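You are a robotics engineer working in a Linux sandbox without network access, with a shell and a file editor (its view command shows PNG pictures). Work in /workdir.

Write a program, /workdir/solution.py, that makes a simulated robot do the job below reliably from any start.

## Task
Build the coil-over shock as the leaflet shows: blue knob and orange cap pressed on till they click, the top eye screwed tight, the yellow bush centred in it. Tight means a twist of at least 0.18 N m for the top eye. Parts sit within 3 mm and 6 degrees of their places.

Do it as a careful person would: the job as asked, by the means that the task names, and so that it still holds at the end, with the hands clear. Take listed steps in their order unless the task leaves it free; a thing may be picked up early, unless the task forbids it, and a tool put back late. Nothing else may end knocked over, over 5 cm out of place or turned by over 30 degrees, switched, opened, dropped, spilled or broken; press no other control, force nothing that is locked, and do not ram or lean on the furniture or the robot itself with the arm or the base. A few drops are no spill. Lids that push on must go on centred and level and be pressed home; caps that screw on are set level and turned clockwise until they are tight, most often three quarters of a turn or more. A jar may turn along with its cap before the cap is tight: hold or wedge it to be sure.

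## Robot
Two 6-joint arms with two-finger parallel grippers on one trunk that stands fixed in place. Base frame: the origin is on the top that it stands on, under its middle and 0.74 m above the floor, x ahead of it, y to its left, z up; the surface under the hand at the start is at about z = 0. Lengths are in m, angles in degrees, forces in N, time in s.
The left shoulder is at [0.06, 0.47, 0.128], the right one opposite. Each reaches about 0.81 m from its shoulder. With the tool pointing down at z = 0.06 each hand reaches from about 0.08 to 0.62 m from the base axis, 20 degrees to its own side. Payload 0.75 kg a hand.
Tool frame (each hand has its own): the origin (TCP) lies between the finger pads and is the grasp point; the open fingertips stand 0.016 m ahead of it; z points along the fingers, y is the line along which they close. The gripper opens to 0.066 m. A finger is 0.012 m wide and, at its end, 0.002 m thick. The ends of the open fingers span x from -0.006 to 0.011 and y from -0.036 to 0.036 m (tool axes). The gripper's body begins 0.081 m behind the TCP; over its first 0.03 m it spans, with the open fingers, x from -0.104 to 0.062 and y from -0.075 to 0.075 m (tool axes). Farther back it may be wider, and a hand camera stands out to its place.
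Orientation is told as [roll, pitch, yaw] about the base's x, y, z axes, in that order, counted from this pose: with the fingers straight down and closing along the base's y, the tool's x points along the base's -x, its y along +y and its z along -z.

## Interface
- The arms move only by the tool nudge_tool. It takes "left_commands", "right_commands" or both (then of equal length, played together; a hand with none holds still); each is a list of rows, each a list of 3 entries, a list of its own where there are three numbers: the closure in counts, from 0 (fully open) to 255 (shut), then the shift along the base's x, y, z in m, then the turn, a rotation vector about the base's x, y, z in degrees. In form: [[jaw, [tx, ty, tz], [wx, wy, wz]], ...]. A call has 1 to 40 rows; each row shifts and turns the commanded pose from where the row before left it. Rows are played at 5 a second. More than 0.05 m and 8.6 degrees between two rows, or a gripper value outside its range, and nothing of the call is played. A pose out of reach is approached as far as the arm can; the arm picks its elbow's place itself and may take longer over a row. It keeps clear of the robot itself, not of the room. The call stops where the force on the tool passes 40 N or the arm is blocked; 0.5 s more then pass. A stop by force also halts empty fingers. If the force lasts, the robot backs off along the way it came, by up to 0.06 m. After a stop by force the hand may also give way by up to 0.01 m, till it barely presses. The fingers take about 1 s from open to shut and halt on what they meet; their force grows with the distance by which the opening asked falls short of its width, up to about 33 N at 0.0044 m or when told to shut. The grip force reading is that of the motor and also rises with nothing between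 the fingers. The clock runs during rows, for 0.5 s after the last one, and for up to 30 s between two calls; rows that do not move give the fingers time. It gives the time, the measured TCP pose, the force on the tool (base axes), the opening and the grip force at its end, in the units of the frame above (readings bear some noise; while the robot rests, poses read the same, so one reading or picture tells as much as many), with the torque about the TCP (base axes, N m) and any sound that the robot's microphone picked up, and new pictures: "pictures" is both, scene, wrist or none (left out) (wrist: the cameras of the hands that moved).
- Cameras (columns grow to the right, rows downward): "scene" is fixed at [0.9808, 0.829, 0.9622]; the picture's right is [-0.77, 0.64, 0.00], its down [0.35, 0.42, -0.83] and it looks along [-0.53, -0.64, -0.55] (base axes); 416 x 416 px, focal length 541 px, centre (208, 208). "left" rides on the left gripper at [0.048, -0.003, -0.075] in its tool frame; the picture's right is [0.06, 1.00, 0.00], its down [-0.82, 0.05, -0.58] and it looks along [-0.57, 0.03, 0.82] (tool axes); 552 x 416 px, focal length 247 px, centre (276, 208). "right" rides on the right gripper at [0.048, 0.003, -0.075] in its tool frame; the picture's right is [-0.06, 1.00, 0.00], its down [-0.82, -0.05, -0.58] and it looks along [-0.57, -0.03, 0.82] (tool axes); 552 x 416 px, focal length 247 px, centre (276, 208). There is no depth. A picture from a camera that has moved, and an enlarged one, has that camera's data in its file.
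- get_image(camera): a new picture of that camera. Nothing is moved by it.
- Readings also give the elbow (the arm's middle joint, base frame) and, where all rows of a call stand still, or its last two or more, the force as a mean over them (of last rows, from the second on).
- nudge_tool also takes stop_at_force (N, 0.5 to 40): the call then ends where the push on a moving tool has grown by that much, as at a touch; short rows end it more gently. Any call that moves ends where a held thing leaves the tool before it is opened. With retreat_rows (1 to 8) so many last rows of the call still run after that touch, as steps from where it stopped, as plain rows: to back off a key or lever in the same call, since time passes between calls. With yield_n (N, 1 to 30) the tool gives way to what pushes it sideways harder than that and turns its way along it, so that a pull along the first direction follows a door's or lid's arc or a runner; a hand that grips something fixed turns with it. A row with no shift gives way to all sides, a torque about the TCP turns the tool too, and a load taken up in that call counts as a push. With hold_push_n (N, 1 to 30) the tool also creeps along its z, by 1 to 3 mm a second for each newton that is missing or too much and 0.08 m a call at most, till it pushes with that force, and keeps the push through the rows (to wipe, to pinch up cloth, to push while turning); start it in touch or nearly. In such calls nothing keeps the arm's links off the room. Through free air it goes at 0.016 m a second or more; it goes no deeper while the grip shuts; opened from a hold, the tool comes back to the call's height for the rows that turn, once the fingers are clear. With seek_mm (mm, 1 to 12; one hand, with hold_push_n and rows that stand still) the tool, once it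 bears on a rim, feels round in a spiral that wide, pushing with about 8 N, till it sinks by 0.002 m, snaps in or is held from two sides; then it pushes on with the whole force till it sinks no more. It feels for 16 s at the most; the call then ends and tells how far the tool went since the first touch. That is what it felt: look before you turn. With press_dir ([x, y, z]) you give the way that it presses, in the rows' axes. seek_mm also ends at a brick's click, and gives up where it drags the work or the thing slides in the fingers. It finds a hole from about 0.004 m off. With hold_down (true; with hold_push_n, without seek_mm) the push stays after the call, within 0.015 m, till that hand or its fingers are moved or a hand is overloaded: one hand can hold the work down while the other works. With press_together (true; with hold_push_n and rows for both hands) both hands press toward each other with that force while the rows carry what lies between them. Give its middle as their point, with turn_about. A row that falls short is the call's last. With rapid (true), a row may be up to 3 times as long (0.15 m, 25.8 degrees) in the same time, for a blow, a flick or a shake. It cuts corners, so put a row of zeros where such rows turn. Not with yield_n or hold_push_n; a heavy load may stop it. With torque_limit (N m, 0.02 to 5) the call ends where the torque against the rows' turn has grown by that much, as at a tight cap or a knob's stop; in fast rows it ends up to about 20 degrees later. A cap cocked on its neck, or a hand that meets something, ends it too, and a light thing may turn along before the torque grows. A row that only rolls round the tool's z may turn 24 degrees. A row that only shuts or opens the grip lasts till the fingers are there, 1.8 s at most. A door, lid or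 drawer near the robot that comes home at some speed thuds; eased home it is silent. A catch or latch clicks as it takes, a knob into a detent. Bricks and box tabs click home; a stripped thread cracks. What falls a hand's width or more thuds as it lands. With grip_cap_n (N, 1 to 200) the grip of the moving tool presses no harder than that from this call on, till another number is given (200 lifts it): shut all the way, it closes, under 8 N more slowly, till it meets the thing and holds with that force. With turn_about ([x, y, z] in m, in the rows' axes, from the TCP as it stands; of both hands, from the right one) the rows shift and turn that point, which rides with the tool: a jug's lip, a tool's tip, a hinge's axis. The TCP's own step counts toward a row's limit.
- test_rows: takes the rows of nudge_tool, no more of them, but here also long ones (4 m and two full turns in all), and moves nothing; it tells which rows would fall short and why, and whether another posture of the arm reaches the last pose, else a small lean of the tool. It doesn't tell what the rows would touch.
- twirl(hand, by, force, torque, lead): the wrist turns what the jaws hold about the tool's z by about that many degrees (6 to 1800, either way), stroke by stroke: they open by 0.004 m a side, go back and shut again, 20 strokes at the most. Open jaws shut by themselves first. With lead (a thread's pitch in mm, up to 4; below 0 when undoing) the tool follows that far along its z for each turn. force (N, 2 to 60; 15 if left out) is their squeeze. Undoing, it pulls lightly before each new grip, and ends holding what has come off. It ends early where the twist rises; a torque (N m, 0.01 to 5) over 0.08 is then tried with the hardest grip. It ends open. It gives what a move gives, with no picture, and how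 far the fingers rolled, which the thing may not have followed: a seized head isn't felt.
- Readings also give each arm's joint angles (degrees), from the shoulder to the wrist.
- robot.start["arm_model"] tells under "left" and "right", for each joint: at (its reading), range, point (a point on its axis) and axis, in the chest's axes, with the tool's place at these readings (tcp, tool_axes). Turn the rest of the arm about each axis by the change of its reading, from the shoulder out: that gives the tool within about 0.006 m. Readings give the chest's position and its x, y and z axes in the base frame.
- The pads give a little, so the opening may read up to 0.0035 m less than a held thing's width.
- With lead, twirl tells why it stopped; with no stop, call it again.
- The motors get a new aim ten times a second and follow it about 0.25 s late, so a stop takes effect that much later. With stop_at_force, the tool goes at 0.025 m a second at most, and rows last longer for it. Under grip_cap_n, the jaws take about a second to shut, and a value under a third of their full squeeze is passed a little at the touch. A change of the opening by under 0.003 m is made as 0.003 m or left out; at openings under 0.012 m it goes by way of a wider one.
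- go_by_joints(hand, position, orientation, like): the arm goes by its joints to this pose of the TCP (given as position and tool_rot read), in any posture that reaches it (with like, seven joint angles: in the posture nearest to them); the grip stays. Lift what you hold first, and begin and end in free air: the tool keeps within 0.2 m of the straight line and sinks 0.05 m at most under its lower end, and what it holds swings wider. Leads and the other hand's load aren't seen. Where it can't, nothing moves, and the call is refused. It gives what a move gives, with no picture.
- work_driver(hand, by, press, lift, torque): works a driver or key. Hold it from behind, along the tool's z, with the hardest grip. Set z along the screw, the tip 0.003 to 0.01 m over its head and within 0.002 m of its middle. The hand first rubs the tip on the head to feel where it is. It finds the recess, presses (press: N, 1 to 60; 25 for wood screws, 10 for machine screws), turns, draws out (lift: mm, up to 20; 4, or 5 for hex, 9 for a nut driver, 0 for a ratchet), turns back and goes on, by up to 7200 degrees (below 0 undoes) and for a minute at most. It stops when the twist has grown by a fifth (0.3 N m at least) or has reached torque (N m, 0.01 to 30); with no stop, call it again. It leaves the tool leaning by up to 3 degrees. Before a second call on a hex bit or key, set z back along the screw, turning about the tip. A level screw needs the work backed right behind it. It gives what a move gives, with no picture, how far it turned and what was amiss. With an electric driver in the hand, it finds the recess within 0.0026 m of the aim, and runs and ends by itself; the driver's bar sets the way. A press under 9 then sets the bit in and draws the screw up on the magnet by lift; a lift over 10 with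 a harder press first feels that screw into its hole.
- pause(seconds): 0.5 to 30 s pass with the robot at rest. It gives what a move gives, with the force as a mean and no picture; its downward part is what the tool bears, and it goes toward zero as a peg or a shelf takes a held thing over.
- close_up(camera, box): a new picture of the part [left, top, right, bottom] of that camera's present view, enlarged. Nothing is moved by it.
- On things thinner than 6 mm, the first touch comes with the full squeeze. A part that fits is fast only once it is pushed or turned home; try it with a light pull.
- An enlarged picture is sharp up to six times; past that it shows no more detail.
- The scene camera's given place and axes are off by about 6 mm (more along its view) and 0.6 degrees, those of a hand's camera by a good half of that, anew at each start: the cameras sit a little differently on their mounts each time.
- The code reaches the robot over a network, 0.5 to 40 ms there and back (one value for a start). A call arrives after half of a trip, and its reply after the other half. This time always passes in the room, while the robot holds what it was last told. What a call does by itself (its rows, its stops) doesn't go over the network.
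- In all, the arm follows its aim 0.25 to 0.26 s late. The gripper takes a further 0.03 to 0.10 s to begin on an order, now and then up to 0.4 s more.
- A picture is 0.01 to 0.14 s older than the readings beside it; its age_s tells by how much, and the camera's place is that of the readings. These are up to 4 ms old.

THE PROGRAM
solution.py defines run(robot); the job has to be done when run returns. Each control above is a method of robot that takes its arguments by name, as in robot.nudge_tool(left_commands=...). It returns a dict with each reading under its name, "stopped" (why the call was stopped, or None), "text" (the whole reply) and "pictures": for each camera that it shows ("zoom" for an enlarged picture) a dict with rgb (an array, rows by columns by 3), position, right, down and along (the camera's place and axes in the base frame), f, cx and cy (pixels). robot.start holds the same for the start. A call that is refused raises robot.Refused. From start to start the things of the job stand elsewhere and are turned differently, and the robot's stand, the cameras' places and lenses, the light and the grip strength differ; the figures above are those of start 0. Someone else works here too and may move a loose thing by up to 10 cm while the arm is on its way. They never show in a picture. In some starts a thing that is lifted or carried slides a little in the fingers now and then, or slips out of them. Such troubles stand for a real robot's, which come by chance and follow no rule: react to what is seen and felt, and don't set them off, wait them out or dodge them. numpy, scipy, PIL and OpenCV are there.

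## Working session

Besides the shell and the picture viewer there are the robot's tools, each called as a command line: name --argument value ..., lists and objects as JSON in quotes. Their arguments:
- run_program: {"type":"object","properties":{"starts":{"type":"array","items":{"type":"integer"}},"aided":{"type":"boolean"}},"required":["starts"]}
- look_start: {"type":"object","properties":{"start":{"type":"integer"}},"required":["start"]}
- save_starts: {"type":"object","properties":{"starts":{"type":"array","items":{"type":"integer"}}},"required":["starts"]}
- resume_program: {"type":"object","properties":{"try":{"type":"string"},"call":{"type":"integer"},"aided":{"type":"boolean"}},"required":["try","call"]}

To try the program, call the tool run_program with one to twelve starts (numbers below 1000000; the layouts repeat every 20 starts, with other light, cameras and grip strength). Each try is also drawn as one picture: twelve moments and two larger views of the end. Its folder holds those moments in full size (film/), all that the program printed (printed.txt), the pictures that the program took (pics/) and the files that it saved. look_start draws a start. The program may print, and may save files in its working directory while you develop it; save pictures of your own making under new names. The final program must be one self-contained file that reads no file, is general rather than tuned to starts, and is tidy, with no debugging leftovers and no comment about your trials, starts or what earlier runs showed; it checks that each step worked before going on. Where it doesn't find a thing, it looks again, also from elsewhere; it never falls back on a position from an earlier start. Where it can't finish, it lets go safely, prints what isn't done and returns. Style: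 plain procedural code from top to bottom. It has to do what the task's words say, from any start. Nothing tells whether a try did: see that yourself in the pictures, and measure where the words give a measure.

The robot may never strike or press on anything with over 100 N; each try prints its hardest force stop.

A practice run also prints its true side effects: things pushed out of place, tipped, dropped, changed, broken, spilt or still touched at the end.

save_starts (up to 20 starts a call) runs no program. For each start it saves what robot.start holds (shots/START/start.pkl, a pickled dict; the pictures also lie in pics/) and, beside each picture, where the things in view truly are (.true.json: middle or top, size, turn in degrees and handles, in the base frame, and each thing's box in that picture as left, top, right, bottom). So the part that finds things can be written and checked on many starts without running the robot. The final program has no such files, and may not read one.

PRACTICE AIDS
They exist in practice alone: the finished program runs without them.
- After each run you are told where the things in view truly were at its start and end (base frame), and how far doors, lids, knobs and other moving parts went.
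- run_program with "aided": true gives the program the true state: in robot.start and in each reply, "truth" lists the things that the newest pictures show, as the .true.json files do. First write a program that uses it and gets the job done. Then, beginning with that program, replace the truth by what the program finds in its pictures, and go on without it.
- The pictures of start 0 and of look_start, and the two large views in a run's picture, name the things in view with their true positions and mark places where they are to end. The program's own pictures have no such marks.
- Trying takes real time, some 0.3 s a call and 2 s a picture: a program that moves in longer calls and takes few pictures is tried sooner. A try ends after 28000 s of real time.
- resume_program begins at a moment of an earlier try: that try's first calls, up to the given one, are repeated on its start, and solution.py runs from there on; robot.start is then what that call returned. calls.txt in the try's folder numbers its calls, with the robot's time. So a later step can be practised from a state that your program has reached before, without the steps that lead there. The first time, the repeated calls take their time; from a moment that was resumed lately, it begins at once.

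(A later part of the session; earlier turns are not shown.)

```bash
cd /workdir; cat src/p0*.py src/p1*.py
```

```text
"""Build the coil-over shock on its jig, in the order of the leaflet.

The jig and the parts are found by fitting their shapes to the edges in the pictures. Each such
fit also corrects a model of the arms, whose readings are some millimetres and degrees off.
Poses are 4 x 4 matrices in the base frame; shapes are given in millimetres.
"""
import cv2
import numpy as np
from scipy.sparse.csgraph import dijkstra
from scipy.spatial import ConvexHull
from scipy.spatial.transform import Rotation

MM = 0.001
DEG = np.pi / 180
UP = np.array([0.0, 0.0, 1.0])
RNG = np.random.default_rng(0)


# ---------------------------------------------------------------------------------------------
# Geometry
# ---------------------------------------------------------------------------------------------

def norm(v):
    return np.linalg.norm(v, axis=-1)


def unit(v):
    return v / (norm(v)[..., None] + 1e-12)


def ramp(x, low, high):
    return np.clip((x - low) / (high - low), 0, 1)


def wrap(angle, period=2 * np.pi):
    return (angle + period / 2) % period - period / 2


def grid(xs, ys, zs):
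    return np.stack(np.meshgrid(xs, ys, zs, indexing='ij'), -1).reshape(-1, 3).astype(float)


def rot(vector):
    return Rotation.from_rotvec(vector).as_matrix()


def rotvec(R):
    return Rotation.from_matrix(R).as_rotvec()


def ry(angle):
    c, s = np.cos(angle), np.sin(angle)
    return np.array([[c, 0, s], [0, 1.0, 0], [-s, 0, c]])


def rz(angle):
    c, s = np.cos(angle), np.sin(angle)
    return np.array([[c, -s, 0], [s, c, 0], [0, 0, 1.0]])


def heading(v):
    return np.arctan2(v[1], v[0])


def pose(R=np.eye(3), place=(0, 0, 0)):
    T = np.eye(4)
    T[:3, :3], T[:3, 3] = R, place
    return T


def inv(T):
    return pose(T[:3, :3].T, -T[:3, :3].T @ T[:3, 3])


def apply(T, points):
    return np.asarray(points) @ T[:3, :3].T + T[:3, 3]


def shifted(T, shift):
    return pose(T[:3, :3], T[:3, 3] + shift)


def nudged(T, change):
    """T after a shift and a turn about its own origin, both in base axes."""
    return pose(rot(change[3:]) @ T[:3, :3], T[:3, 3] + change[:3])


def gap(T, T0):
    """The change that takes T0 to T."""
    return np.r_[T[:3, 3] - T0[:3, 3], rotvec(T[:3, :3] @ T0[:3, :3].T)]


def lean(T):
    """The angle between a pose's z axis and the vertical."""
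    return np.arccos(np.clip(T[2, 2], -1, 1))


def spread(mm, degrees):
    """Covariance of a pose from the standard deviations of its shift and turn."""
    return np.diag(np.r_[np.ones(3) * mm * MM, np.ones(3) * degrees * DEG] ** 2)
# ---------------------------------------------------------------------------------------------
# Shapes
# ---------------------------------------------------------------------------------------------

def lathe(profile, colour='', T=np.eye(4)):
    """A body of revolution, from the corners r, z, r, z, ... of its section."""
    return dict(profile=np.reshape(profile, (-1, 2)) * MM, T=T, colour=colour)


def block(corners, colour=''):
    """A convex body."""
    corners = np.asarray(corners) * MM
    hull = ConvexHull(corners)
    lines = [corners[np.intersect1d(hull.simplices[i], hull.simplices[j])]
             for i, others in enumerate(hull.neighbors) for j in others
             if j > i and hull.equations[i, :3] @ hull.equations[j, :3] < 0.999]
    return dict(planes=hull.equations, lines=lines, colour=colour)


def tube(inner, outer, height, colour=''):
    return lathe([inner, 0, outer, 0, outer, height, inner, height], colour)


def coil(radius, wire, turns, levels, colour):
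    """A spring whose wire passes the given heights after the given numbers of turns."""
    t = np.linspace(0, turns[-1], int(turns[-1] * 2 * np.pi * radius / wire * 1.5))
    path = np.c_[radius * np.cos(2 * np.pi * t), radius * np.sin(2 * np.pi * t),
                 np.interp(t, turns, levels)]
    return dict(wire=path * MM, radius=wire * MM, colour=colour)


def sunk(shape):
    """A shape as it shows on the table, whose mat hides its foot."""
    return [dict(body, profile=np.maximum(body['profile'], [0, TABLE_TOP]))
            if 'profile' in body and body['T'][2, 2] == 1 else body for body in shape]


TABLE_TOP = 2 * MM
ROD_TIP = 258.3 * MM
BODY_TOP = 172.7 * MM
STEM_TOP = 131.5 * MM
RESERVOIR = np.array([85, 0, 0]) * MM
BOLTS = grid([-36, 132], [-44, 44], [0]) * MM
SIDEWAYS = rot([np.pi / 2, 0, 0])
EYE_MIDDLE = np.array([0, 0, 31]) * MM

JIG = [
    lathe([0, 52.3, 21, 52.3, 21, 82.6, 0, 82.6]),
    lathe([0, 82.6, 16.5, 82.6, 16.5, 165.4, 0, 165.4], 'dark'),
    lathe([0, 165.4, 14.1, 165.4, 14.1, 169.1, 11, 172.7, 5.9, 172.7, 5.9, 241.6, 4.8, 242.5,
           4.8, 257.2, 4, 258.3, 0, 258.3]),
    lathe([0, 52.2, 17.9, 52.2, 17.9, 118.2, 15, 122.3, 0, 122.3], 'gold', pose(place=RESERVOIR)),
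    lathe([0, 122.3, 3.5, 122.3, 3.5, 131.5, 0, 131.5], '', pose(place=RESERVOIR)),
    block(grid([-46.9, 142.9], [-55, 55], [2, 10.4]), 'dark'),
    block(grid([-18.2, 18.2], [-23, -11.4], [12.8, 48.1]), 'blue'),
    block(grid([-18.2, 18.2], [11.4, 23], [12.8, 48.1]), 'blue'),
] + [lathe([0, 12.4, 7.7, 12.4, 7.7, 13.4, 0, 13.4], 'gold', pose(place=p)) for p in BOLTS]

SHAPE = {
    'knob': [lathe([0, 0, 12, 0, 12, 13, 9.7, 15, 0, 15], 'blue')],
    'ring': [lathe([18.8, 0, 27.9, 0, 27.9, 11.3, 27.3, 12, 18.8, 12, 17.3, 10.5, 17.3, 1.5],
                   'gold')],
    'seat': [lathe([17.6, 0, 27.3, 0, 27.3, 4, 20.4, 4, 18.8, 9, 17.6, 9], 'pale')],
    'helper': [coil(23, 2.37, [0, 0.85, 2.65, 3.5], [2.3, 5.3, 22.6, 25.6], 'blue')],
    'coupler': [lathe([17.7, 0, 18.8, 0, 20.4, 5, 27.5, 5.5, 27.5, 12.5, 20.4, 13, 18.8, 18,
                       17.7, 18], 'dark')],
    'cap': [lathe([14.3, 0, 16.9, 0, 16.9, 11.4, 16.3, 12, 7.2, 12, 6.4, 11.3, 6.4, 8, 14.3, 8],
                  'orange')],
    'packer': [lathe([6.4, 0, 15.5, 0, 15.5, 4.4, 15, 5, 7.2, 5, 6.4, 4.2], 'green')],
    'cone': [lathe([6.3, 0, 15.3, 0, 15.3, 14.4, 12.3, 15.4, 9.9, 30, 6.3, 30], 'gold')],
    'spring': [coil(24, 3, [0, 0.85, 6.15, 7], [3, 7, 95, 99], 'red')],
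    'perch': [lathe([6.3, 0, 18.8, 0, 20.4, 5, 27.5, 5.5, 27.5, 12.3, 26.8, 13, 7.2, 13, 6.3, 12],
                    'pale')],
    'eye': [lathe([10.6, -10, 16, -10, 16, 10, 10.6, 10], 'dark', pose(SIDEWAYS, EYE_MIDDLE)),
            lathe([0, 0, 11, 0, 11, 16.5, 0, 16.5], 'dark')],
    'bush': [lathe([4.5, -16, 8.4, -16, 10, -13.5, 10, 13.5, 8.4, 16, 4.5, 16], 'gold',
                   pose(SIDEWAYS, [0, 0, 10 * MM]))],
}

# A peg fills the foot of the seat's bore.
PEGGED = dict(seat=[lathe([0, 0, 27.3, 0, 27.3, 4, 20.4, 4, 18.8, 9, 17.6, 9, 17.6, 5, 0, 5], 'pale')])

# Parts that aren't round: a round stand-in to search with, and the yaws in which they can stand.
STAND_IN = {'helper': ([tube(21, 25, 26, 'blue')], np.arange(0, 360, 60) * DEG),
            'spring': ([tube(21, 26, 100, 'red')], np.arange(0, 360, 45) * DEG),
            'eye': ([tube(0, 13, 45, 'dark')], np.arange(0, 180, 30) * DEG),
            'bush': ([tube(0, 13, 17, 'gold')], np.arange(0, 180, 30) * DEG)}

# For each part, in the leaflet's order: the arm that mounts it and the tilt of the fingers. Then,
# in millimetres: its radius and height, its width in the grip, the height of the fingertips above
# its foot, and the radius of the peg on which it is kept; and the levels of its foot where its way
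# gets narrow, where it rests unforced, and when it is home.
PARTS = {name: dict(arm=arm, tilt=tilt * DEG, **dict(zip(
    ('radius', 'height', 'width', 'low', 'peg', 'ledge', 'rest', 'level'), np.array(sizes) * MM)))
    for name, arm, tilt, *sizes in [
        ('knob', 'far', 30, 12, 15, 24, 4, 0, 131.5, 123.5, 122.6),
        ('ring', 'near', 50, 28, 12, 55.8, 3, 0, 165.5, 82.6, 82.6),
        ('seat', 'far', 45, 27.5, 9, 55, -2.5, 20, 165.5, 94.6, 94.6),
        ('helper', 'near', 45, 26, 28, 52, 10, 0, 165.5, 98.6, 98.6),
        ('coupler', 'far', 45, 27.5, 18, 55, 5.5, 0, 165.5, 121.6, 121.6),
        ('cap', 'far', 35, 17, 12, 34, 3, 0, 252.3, 166, 165.4),
        ('packer', 'far', 35, 15.5, 5, 31, -2, 9, 258.3, 177.4, 177.4),
        ('cone', 'near', 35, 15.5, 30, 31, 4, 0, 258.3, 182.4, 182.4),
        ('spring', 'near', 30, 27.5, 102, 55, 78, 0, 180, 134.6, 134.6),
        ('perch', 'near', 25, 27.5, 13, 55, 5.5, 0, 258.3, 231.6, 231.6),
        ('eye', 'far', 35, 17, 47, 32, 26, 9, 258.3, 249.2, 244.6),
        ('bush', 'far', 25, 19, 20, 20, 6.5, 14, 8.5, -16, -16)]}

# Where the pegs stand on their board, and the board's half sizes.
PEGS = dict(seat=np.array([-50, 30, 22]) * MM, packer=np.array([-50, -46, 22]) * MM,
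            eye=np.array([50, 45, 22]) * MM, bush=np.array([50, -35, 22]) * MM)
BOARD = np.array([100, 75, 12]) * MM

# The bush goes on end first: this end stands for its foot.
LEADING_END = {name: pose() for name in PARTS} | dict(bush=pose(SIDEWAYS, [0, 16 * MM, 10 * MM]))

FINGERTIP = np.array([[-1, 0, 15.5], [11, 0, 15.5]]) * MM
FINGER_LINES = np.array([[[10.3, 0, 14.5], [-0.3, 0, 14.8]], [[-0.7, 0, 13.5], [-7.3, 0, -24]],
                         [[10.3, 0, 13], [16.5, 11.8, -16.3]], [[9.4, 0, -21.5], [13.8, 0, -37.8]]])
FINGER_SOLIDS = [
    block(np.r_[grid([-1.5, 11.5], [-0.3, 2], [15.5]), grid([-15, 23], [-0.3, 24], [-45]),
                grid([-15, 23], [-0.3, 24], [-70])]),
    block(np.r_[grid([20, 29], [-0.3, 34], [-46]), grid([20, 36], [-0.3, 34], [-57, -70])]),
]
MIRROR = np.diag([1.0, -1, 1, 1])


def finger_outline(width):
    """The fingers' sharp edges, in the tool frame."""
    lines = FINGER_LINES * MM + [0, width / 2, 0]
    return [dict(lines=np.r_[lines, lines * [1, -1, 1]], colour='')]
```

```bash
cd /workdir; cat src/p2*.py src/p3*.py
```

```text
# ---------------------------------------------------------------------------------------------
# Fitting shapes to pictures
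# ---------------------------------------------------------------------------------------------

HUES = dict(gold=(37, 11, 0.3, 0.5), blue=(-135, 20, 0.25, 0.45), red=(0, 11, 0.35, 0.55),
            orange=(15, 9, 0.3, 0.45), green=(130, 30, 0.2, 0.35))


def project(view, points):
    """Pixels and depths of points."""
    local = apply(inv(view['T']), points)
    depth = local[..., 2]
    return view['centre'] + view['f'] * local[..., :2] / np.maximum(depth, 1e-4)[..., None], depth


def in_picture(view, points, margin=3):
    uv, depth = project(view, points)
    size = np.array(view['rgb'].shape[1::-1]) - 1
    return (depth > 0.02) & (uv > margin).all(-1) & (uv < size - margin).all(-1)


def sample(image, uv):
    where = np.clip(uv, -9, 9999).astype(np.float32).reshape(len(uv), -1, 2)
    values = cv2.remap(image, where[..., 0], where[..., 1], cv2.INTER_LINEAR,
                       borderMode=cv2.BORDER_REPLICATE)
    return values.reshape(uv.shape[:-1] + image.shape[2:])


def table_colour(view):
    """The table's colour in this picture, which serves as its white."""
    points = grid(np.linspace(0, 0.33, 23), np.linspace(-0.4, 0.4, 55), [0])
    seen = sample(view['rgb'], project(view, points)[0])[in_picture(view, points)]
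    red, green, blue = seen.T
    seen = seen[(green > 1.02 * red) & (blue < 1.25 * green) & (green > 70)]
    if len(seen) < 20:
        return view['white']
    return np.median(seen[seen[:, 1] >= np.percentile(seen[:, 1], 30)], 0)


def layer(view, name):
    """A map made from the picture: edge directions, or how well each pixel has a colour."""
    if name in view['layers']:
        return view['layers'][name]
    if name == 'soft':
        out = cv2.GaussianBlur(view['rgb'], (0, 0), 0.7)
    elif name == 'fine':
        level = np.log(cv2.GaussianBlur(view['rgb'], (0, 0), 1.2) + 40)
        gx, gy = cv2.Sobel(level, -1, 1, 0) / 8, cv2.Sobel(level, -1, 0, 1) / 8
        out = np.dstack([(gx * gx - gy * gy).sum(2), (2 * gx * gy).sum(2)])
        out = out / (norm(out)[..., None] + 0.025 ** 2)
    elif name == 'coarse':
        out = 1.5 * cv2.GaussianBlur(layer(view, 'fine'), (0, 0), 3)
    elif name == 'hsv':
        even = (layer(view, 'soft') + 6) / (view['white'] + 6)
        r, g, b = np.moveaxis(even, 2, 0)
        value = even.max(2)
        out = np.dstack([np.arctan2(3 ** 0.5 * (g - b), 2 * r - g - b) / DEG,
                         (value - even.min(2)) / np.maximum(value, 0.25), value])
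    else:
        hue, saturation, value = np.moveaxis(layer(view, 'hsv'), 2, 0)
        if name in HUES:
            middle, half, dull, full = HUES[name]
            out = ramp(abs(wrap(hue - middle, 360)), half + 8, half) * ramp(saturation, dull, full)
        elif name == 'dark':
            out = ramp(value, 0.7, 0.45) * ramp(saturation, 0.55, 0.4)
        else:
            out = ramp(value, 0.5, 0.65) * ramp(saturation, 0.25, 0.15)
    view['layers'][name] = out.astype(np.float32)
    return view['layers'][name]


def cast_lathe(body, eye, rays):
    o, d = apply(inv(body['T']), eye), rays @ body['T'][:3, :3]
    (r0, z0), (r1, z1) = body['profile'].T, np.roll(body['profile'], -1, 0).T
    flat = abs(z1 - z0) < 1e-6
    slope = (r1 - r0) / np.where(flat, 1, z1 - z0)
    radius, growth = r0 + slope * (o[2] - z0), slope * d[:, 2:]
    a = (d[:, :2] ** 2).sum(1, keepdims=True) - growth ** 2
    b = (d[:, :2] @ o[:2])[:, None] - radius * growth
    root = np.sqrt(b * b - a * (o[:2] @ o[:2] - radius ** 2))
    t = (z0 - o[2]) / d[:, 2:]
    r = np.hypot(o[0] + t * d[:, :1], o[1] + t * d[:, 1:2])
    hits = [np.where(flat & (t > 0) & ((r - r0) * (r - r1) <= 0), t, np.inf)]
    for t in ((-b - root) / a, (-b + root) / a):
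        z = o[2] + t * d[:, 2:]
        hit = ~flat & (t > 0) & ((z - z0) * (z - z1) <= 0) & (r0 + r1 > 0)
        hits.append(np.where(hit, t, np.inf))
    return np.hstack(hits).min(1)


def cast_block(body, eye, rays):
    slope = rays @ body['planes'][:, :3].T
    t = -(body['planes'] @ np.r_[eye, 1]) / slope
    enter, leave = np.where(slope < 0, t, 0).max(1), np.where(slope > 0, t, np.inf).min(1)
    return np.where(enter < leave, enter, np.inf)


def cast_wire(body, eye, rays):
    beads = body['wire'] - eye
    along = rays @ beads.T
    inside = body['radius'] ** 2 - ((beads ** 2).sum(1) - along ** 2)
    return np.where(inside > 0, along - np.sqrt(inside), np.inf).min(1)


def cast(shape, eye, rays):
    """How far unit rays go till they meet a shape."""
    reach = np.full(len(rays), np.inf)
    with np.errstate(all='ignore'):
        for body in shape:
            for kind, caster in (('profile', cast_lathe), ('planes', cast_block),
                                 ('wire', cast_wire)):
                if kind in body:
                    reach = np.minimum(reach, caster(body, eye, rays))
    return reach


def along_line(a, b, step):
    """Rows of point and direction."""
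    count = max(1, int(norm(b - a) / step))
    points = a + np.outer((np.arange(count) + 0.5) / count, b - a)
    return np.c_[points, np.tile(unit(b - a), (count, 1))]


def body_edges(body, eye, step):
    """Points and directions on a body's rims and on its outline as seen from the eye."""
    if 'lines' in body:
        return np.vstack([along_line(a, b, step) for a, b in body['lines']])
    if 'wire' in body:
        every = max(1, round(step / norm(body['wire'][1] - body['wire'][0])))
        points, runs = body['wire'][::every], unit(np.gradient(body['wire'], axis=0))[::every]
        aside = unit(np.cross(points - eye, runs)) * body['radius']
        return np.r_[np.c_[points + aside, runs], np.c_[points - aside, runs]]
    o = apply(inv(body['T']), eye)
    rows = []
    for (r0, z0), (r1, z1) in zip(body['profile'], np.roll(body['profile'], -1, 0)):
        if r0 > 0:
            count = max(8, int(2 * np.pi * r0 / step))
            a = heading(o) + (np.arange(count) + 0.5) * 2 * np.pi / count
            c, s = np.cos(a), np.sin(a)
            rows.append(np.c_[r0 * c, r0 * s, z0 + 0 * a, -s, c, 0 * a])
        if abs(z1 - z0) > step / 2 and r0 + r1 > 0:
            cosine = (r0 + (r1 - r0) / (z1 - z0) * (o[2] - z0)) / max(norm(o[:2]), 1e-6)
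            for side in (1, -1) if abs(cosine) < 1 else ():
                R = rz(heading(o) + side * np.arccos(cosine))
                rows.append(along_line(R @ [r0, 0, z0], R @ [r1, 0, z1], step))
    rows = np.vstack(rows)
    return np.c_[apply(body['T'], rows[:, :3]), rows[:, 3:] @ body['T'][:3, :3].T]


def unhidden(view, points):
    """Which points lie in the picture with nothing known in front of them."""
    seen = in_picture(view, points)
    eye = view['T'][:3, 3]
    for shape, T in view['screens']:
        rays = points[seen] - eye
        seen[seen] = cast(shape, apply(inv(T), eye), unit(rays) @ T[:3, :3]) > norm(rays) - MM
    return seen


def visible_edges(view, shape, T, spacing=4.0):
    """The edges of a shape that the view should show, every few pixels, in the shape's frame."""
    eye = apply(inv(T), view['T'][:3, 3])
    step = spacing * max(norm(eye - [0, 0, np.clip(eye[2], 0, 0.1)]), 0.06) / view['f']
    found = [body_edges(body, eye, step) for body in shape]
    colour = np.repeat([body['colour'] for body in shape], [len(rows) for rows in found])
    points, runs = np.hsplit(np.vstack(found), 2)
    rays = points - eye
    across = np.cross(unit(rays), runs)
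    keep = np.flatnonzero(unhidden(view, apply(T, points)) & (norm(across) > 0.15))
    across = unit(across)
    sides = np.array([cast(shape, eye, unit(rays[keep] + s * across[keep])) - norm(rays[keep])
                      for s in (0.2 * MM, -0.2 * MM)])
    across[keep] *= np.where(sides[1] > sides[0], -1, 1)[:, None]
    outline = (sides > 0.1).sum(0) == 1
    chosen = sides.max(0) > -MM
    if outline.any():
        uv = project(view, apply(T, points[keep]))[0]
        chosen &= outline | (norm(uv[:, None] - uv[outline]).min(1) > 0.7 * spacing)
    keep = keep[chosen]
    return dict(points=points[keep], runs=runs[keep], across=across[keep],
                outline=outline[chosen], colour=colour[keep])


def picture_edges(view, edges, T):
    """Pixels and outward normals of edges, and how they move along these with the pose."""
    points = apply(T, edges['points'])
    uv, depth = project(view, points)
    run, out = [project(view, apply(T, edges['points'] + 0.1 * MM * edges[key]))[0] - uv
                for key in ('runs', 'across')]
    normals = unit(run[:, ::-1] * [-1, 1])
    normals *= np.sign((out * normals).sum(1))[:, None]
    slope = np.c_[normals * view['f'], -(normals * (uv - view['centre'])).sum(1)] / depth[:, None]
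    slope = slope @ view['T'][:3, :3].T
    return uv, normals, np.c_[slope, np.cross(points - T[:3, 3], slope)]


def support(view, edges, normals, uv, level):
    """How well each of several sets of pixels lies on edges of the right direction and colour."""
    nx, ny = normals.T
    score = np.maximum((sample(layer(view, level), uv) * np.c_[nx ** 2 - ny ** 2, 2 * nx * ny])
                       .sum(-1), 0)
    for colour in set(edges['colour'][edges['outline']]) - {''}:
        k = edges['outline'] & (edges['colour'] == colour)
        out = (4 if level == 'coarse' else 2) * normals[k]
        tint = layer(view, colour)
        score[:, k] += 0.7 * sample(tint, uv[:, k] - out) - 0.5 * sample(tint, uv[:, k] + out)
    weights = 1.0 + edges['outline']
    return score @ weights / weights.sum()


def nearby_steps(view, uv, normals, reach=6):
    """Offsets and strengths of the colour steps along each normal."""
    offsets = np.arange(-reach - 2, reach + 3.0)
    line = uv[:, None] + offsets[:, None] * normals[:, None]
    aside = 1.5 * normals[:, None, ::-1] * [1, -1]
    colours = sum(sample(layer(view, 'soft'), line + k * aside) for k in (-1, 0, 1)) / 3
    rise = norm(colours[:, 2:] - colours[:, :-2])
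    a, b, c = rise[:, :-2], rise[:, 1:-1], rise[:, 2:]
    contrast = (b / (colours[:, 2:-2].mean(2) + 40)) ** 2
    peak = np.clip(0.5 * (a - c) / np.minimum(a - 2 * b + c, -1e-6), -0.5, 0.5)
    return offsets[2:-2] + peak, np.where((b > a) & (b >= c), contrast / (contrast + 0.01), 0)


def best_peaks(scores, count):
    scores = scores.astype(np.float32)
    peaks = np.argwhere(scores == cv2.dilate(scores, np.ones((5, 5))))
    return tuple(peaks[np.argsort(-scores[tuple(peaks.T)])[:count]].T)


def rough_fits(view, shape, T0, cov, count):
    """Likely poses within the spread: slide the shape over the picture, then sample around."""
    edges = visible_edges(view, shape, T0, 6.0)
    if len(edges['points']) < 10:
        return []
    some = RNG.permutation(len(edges['points']))[:160]
    edges = {key: values[some] for key, values in edges.items()}
    uv, normals, J = picture_edges(view, edges, T0)
    prior = np.linalg.inv(cov)
    reach = np.clip(3 * np.percentile((J @ cov * J).sum(1), 80) ** 0.5, 4, 120)
    steps = np.arange(-reach, reach + 1, max(2, reach / 25))
    slides = np.stack(np.meshgrid(steps, steps), -1)
    changes = slides @ np.linalg.solve(J.T @ J + 100 * prior, J.T @ normals).T
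    scores = support(view, edges, normals, uv + slides.reshape(-1, 1, 2), 'coarse')
    scores = scores.reshape(slides.shape[:2]) - 0.004 * (changes @ prior * changes).sum(-1)
    arms = edges['points'] @ T0[:3, :3].T
    found = []
    for mean in changes[best_peaks(scores, count)]:
        scatter = np.linalg.inv(prior + J.T @ J / len(J) / 100)
        for level in 3 * ['coarse'] + 4 * ['fine']:
            tried = np.r_[[mean], mean + RNG.normal(size=(300, 6)) @ np.linalg.cholesky(scatter).T]
            points = arms @ rot(-tried[:, 3:]) + (T0[:3, 3] + tried[:, :3])[:, None]
            score = support(view, edges, normals, project(view, points)[0], level)
            best = tried[np.argsort(0.004 * (tried @ prior * tried).sum(1) - score)[:20]]
            mean, scatter = (best[0] + best.mean(0)) / 2, 0.25 * scatter + 0.75 * np.cov(best.T)
        found.append(nudged(T0, mean))
    return found


def fine_fit(view, shape, T, T0, cov):
    """Draw the shape's edges onto the nearest colour steps."""
    prior = np.linalg.inv(cov)
    for widths in ((2, 1.7, 1.4, 1.2, 1.2), (1.2, 1, 0.8, 0.8, 0.8, 0.8)):
        edges = visible_edges(view, shape, T)
        if len(edges['points']) < 10:
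            return None
        uv, normals, J = picture_edges(view, edges, T)
        offsets, strength = nearby_steps(view, uv, normals)
        weights = 1.0 + edges['outline']
        back, change = gap(T0, T), np.zeros(6)
        for width in widths:
            pull = strength * np.exp(-0.5 * ((offsets - (J @ change)[:, None]) / width) ** 2)
            trust = weights / (pull.sum(1) + 0.15) / (12.5 * width ** 2)
            info = J.T * (trust * pull.sum(1)) @ J
            change = np.linalg.solve(info + prior,
                                     J.T @ (trust * (pull * offsets).sum(1)) + prior @ back)
        T = nudged(T, change)
    hits = (strength * np.exp(-0.5 * (offsets - (J @ change)[:, None]) ** 2)).max(1)
    score = hits @ weights / weights.sum()
    surprise = (change - back) @ prior @ (change - back)
    uv = project(view, apply(T, edges['points']))[0]
    rank = score + 0.5 * support(view, edges, normals, uv[None], 'fine')[0] - 0.005 * surprise
    return dict(T=T, info=info, score=score, rank=rank, surprise=surprise, count=len(hits))


def best_of(fits):
    return max((f for f in fits if f), key=lambda f: f['rank'], default=None)


def fit(view, shape, T0, cov, tries=2):
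    """The pose of a shape that is expected at T0 with this covariance, or None."""
    starts = [T0] + (rough_fits(view, shape, T0, cov, tries) if tries else [])
    return best_of(fine_fit(view, shape, T, T0, cov) for T in starts)
# ---------------------------------------------------------------------------------------------
# The arms' geometry and its errors
# ---------------------------------------------------------------------------------------------

HANDS = ('left', 'right')
SHOULDER = dict(left=np.array([0.06, 0.47, 0.128]), right=np.array([0.06, -0.47, 0.128]))
JOINT_SIGN = dict(left=np.array([-1, 1, 1, -1, 1, -1]), right=np.ones(6))
UPPER_ARM, FOREARM, WRIST_TO_TCP = np.array([0.06, 0, 0.3]), 0.3, 0.1997
JOINT_LOW = np.array([-170, -95, 16, -150, -100, -165]) * DEG
JOINT_HIGH = np.array([170, 66, 168, 150, 123, 165]) * DEG
STIFFNESS = np.array([150, 270, 350, 100, 150, 40])
TOOL_AT_ZERO = np.diag([-1.0, 1, -1])

# The errors that are estimated: for each arm its joints' zeros, its base's shift and lean, the
# give of elbow and wrist, and the camera's mount; then the scene camera, the jig's place, and
# how the part that is held sits in the fingers.
ARM_ERRORS = np.r_[np.array([1, 0.5, 1, 3, 1.5, 2.5]) * DEG, np.array([4, 4, 2]) * MM,
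                   0.4 * DEG, 0.4 * DEG, 0.6 * DEG, 0.2 * DEG, 3 * [3.5 * MM], 3 * [0.3 * DEG]]
ERRORS = np.r_[ARM_ERRORS, ARM_ERRORS, 3 * [7 * MM], 3 * [0.6 * DEG], 0.015, 0.015, 3 * DEG,
               np.zeros(6)]
SLOT = dict(left=slice(0, 19), right=slice(19, 38), scene=slice(38, 44), jig=slice(44, 47),
            grip=slice(47, 53))


def chain(hand, q):
    """The tool's nominal pose, and a point on each joint's axis and that axis."""
    waist = rz(q[0])
    upper = waist @ ry(q[1])
    fore = upper @ ry(q[2])
    wrist = fore @ rz(q[3]) @ ry(q[4])
    shoulder = SHOULDER[hand]
    elbow = shoulder + upper @ UPPER_ARM
    centre = elbow + FOREARM * fore[:, 2]
    T = pose(wrist @ rz(q[5]), centre + WRIST_TO_TCP * wrist[:, 2])
    axes = np.array([UP, upper[:, 1], fore[:, 1], fore[:, 2], wrist[:, 1], wrist[:, 2]])
    return T, np.array([shoulder, shoulder, elbow, centre, centre, centre]), axes


def jacobian(hand, q):
    T, points, axes = chain(hand, q)
    return np.r_[np.cross(axes, T[:3, 3] - points).T, axes.T]


def levers(q):
    """How far the upper arm, the forearm and the hand each reach out sideways."""
    pitch = q[1] + q[2]
    hand = np.sin(pitch) * np.cos(q[4]) + np.cos(pitch) * np.sin(q[4]) * np.cos(q[3])
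    return np.array([(ry(q[1]) @ UPPER_ARM)[0], FOREARM * np.sin(pitch), WRIST_TO_TCP * hand])


def base_error(hand, x):
    errors = x[SLOT[hand]]
    R = rot(np.r_[errors[9:11], 0])
    return pose(R, SHOULDER[hand] + errors[6:9] - R @ SHOULDER[hand])


def tool_pose(hand, q, x):
    """The tool's true pose at these joint readings, given the errors x."""
    errors = x[SLOT[hand]]
    _, fore, tool = levers(q) / [1, FOREARM, WRIST_TO_TCP]
    give = np.array([0, 0, errors[11] * (fore + 0.35 * tool - 1.1), 0, errors[12] * tool, 0])
    return base_error(hand, x) @ chain(hand, q + errors[:6] + give)[0]


def jig_pose(x):
    along, aside, yaw = x[SLOT['jig']]
    return pose(rz(yaw), [along, aside, 0])


def grip_pose(arm, x):
    """The held part's pose in the tool frame."""
    slip = x[SLOT['grip']]
    return arm['grip'] @ pose(rot(slip[3:]), slip[:3])


def converge(hand, T, q, forward, slack=8 * DEG):
    """Joints near q that bring forward(q) to T; the wrist doesn't swing for a slight turn."""
    weights = np.r_[3 * [1 / (0.1 * MM)], 3 * [1 / (0.2 * DEG)]]
    seed = q
    for _ in range(4):
        A = np.r_[jacobian(hand, q) * weights[:, None], np.eye(6) / slack]
        b = np.r_[gap(T, forward(q)) * weights, (seed - q) / slack]
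        q = q + np.linalg.lstsq(A, b, rcond=None)[0]
    return q


def within_limits(q):
    return (q > JOINT_LOW).all() and (q < JOINT_HIGH).all()


def posture(hand, T, x):
    """Joint readings for a true pose, with the elbow up and the forearm little rolled, or None."""
    T = inv(base_error(hand, x)) @ T
    centre = T[:3, 3] - WRIST_TO_TCP * T[:3, 2] - SHOULDER[hand]
    out, upper, kink = norm(centre[:2]), norm(UPPER_ARM), np.arctan2(UPPER_ARM[0], UPPER_ARM[2])
    cosine = (centre @ centre - upper ** 2 - FOREARM ** 2) / (2 * upper * FOREARM)
    if abs(cosine) > 1 or out < 0.06:
        return None
    bend = np.arccos(cosine)
    rise = np.arctan2(out, centre[2]) - np.arctan2(FOREARM * np.sin(bend), upper + FOREARM * cosine)
    R = (rz(heading(centre)) @ ry(rise + bend)).T @ T[:3, :3]
    roll = wrap(heading(R[:, 2]), np.pi) if norm(R[:2, 2]) > 0.03 else 0.0
    R = rz(roll).T @ R
    pitch = np.arctan2(R[0, 2], R[2, 2])
    q = np.array([heading(centre), rise - kink, bend + kink, roll, pitch,
                  heading((ry(pitch).T @ R)[:, 0])]) - x[SLOT[hand]][:6]
    return q if within_limits(q) else None


def camera_pose(view, x):
    """The true pose of the camera that took a picture, given the errors x."""
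    camera = view['camera']
    mount = x[SLOT[camera]][-6:]
    T = view['given'] @ pose(rot(mount[3:]), mount[:3])
    if camera == 'scene':
        return T
    return tool_pose(camera, view['q'], x) @ inv(chain(camera, view['q'])[0]) @ T


def sight(w, view, shape, where, slack, tries=2):
    """Fit a shape that should lie at where(x), give or take the slack and the model's doubt."""
    x = w['x']
    view['T'] = camera_pose(view, x)
    T0, J = where(x), np.zeros((6, len(x)))
    for i in range(len(x)) if view['camera'] == 'scene' else np.r_[SLOT[view['camera']], 44:53]:
        other = x + 1e-5 * np.eye(len(x))[i]
        J[:, i] = gap(view['T'] @ inv(camera_pose(view, other)) @ where(other), T0) / 1e-5
    cov = J @ w['doubt'] @ J.T + slack
    found = fit(view, shape, T0, cov, tries)
    return found and dict(found, expected=T0, J=J, cov=cov, local=inv(view['T']) @ found['T'])


def learn(w, view, found):
    """Correct the errors by a sighting, and give the thing's true pose."""
    prior = np.linalg.inv(found['cov'])
    gain = w['doubt'] @ found['J'].T @ prior
    w['x'] = w['x'] + gain @ gap(found['T'], found['expected'])
    w['doubt'] = w['doubt'] - gain @ (found['cov'] - np.linalg.inv(found['info'] + prior)) @ gain.T
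    if view['camera'] in HANDS:
        drifting = np.r_[SLOT[view['camera']]][:11]
        w['doubt'][drifting, drifting] += (0.02 * ERRORS[drifting]) ** 2
    view['T'] = camera_pose(view, w['x'])
    return view['T'] @ found['local']
```

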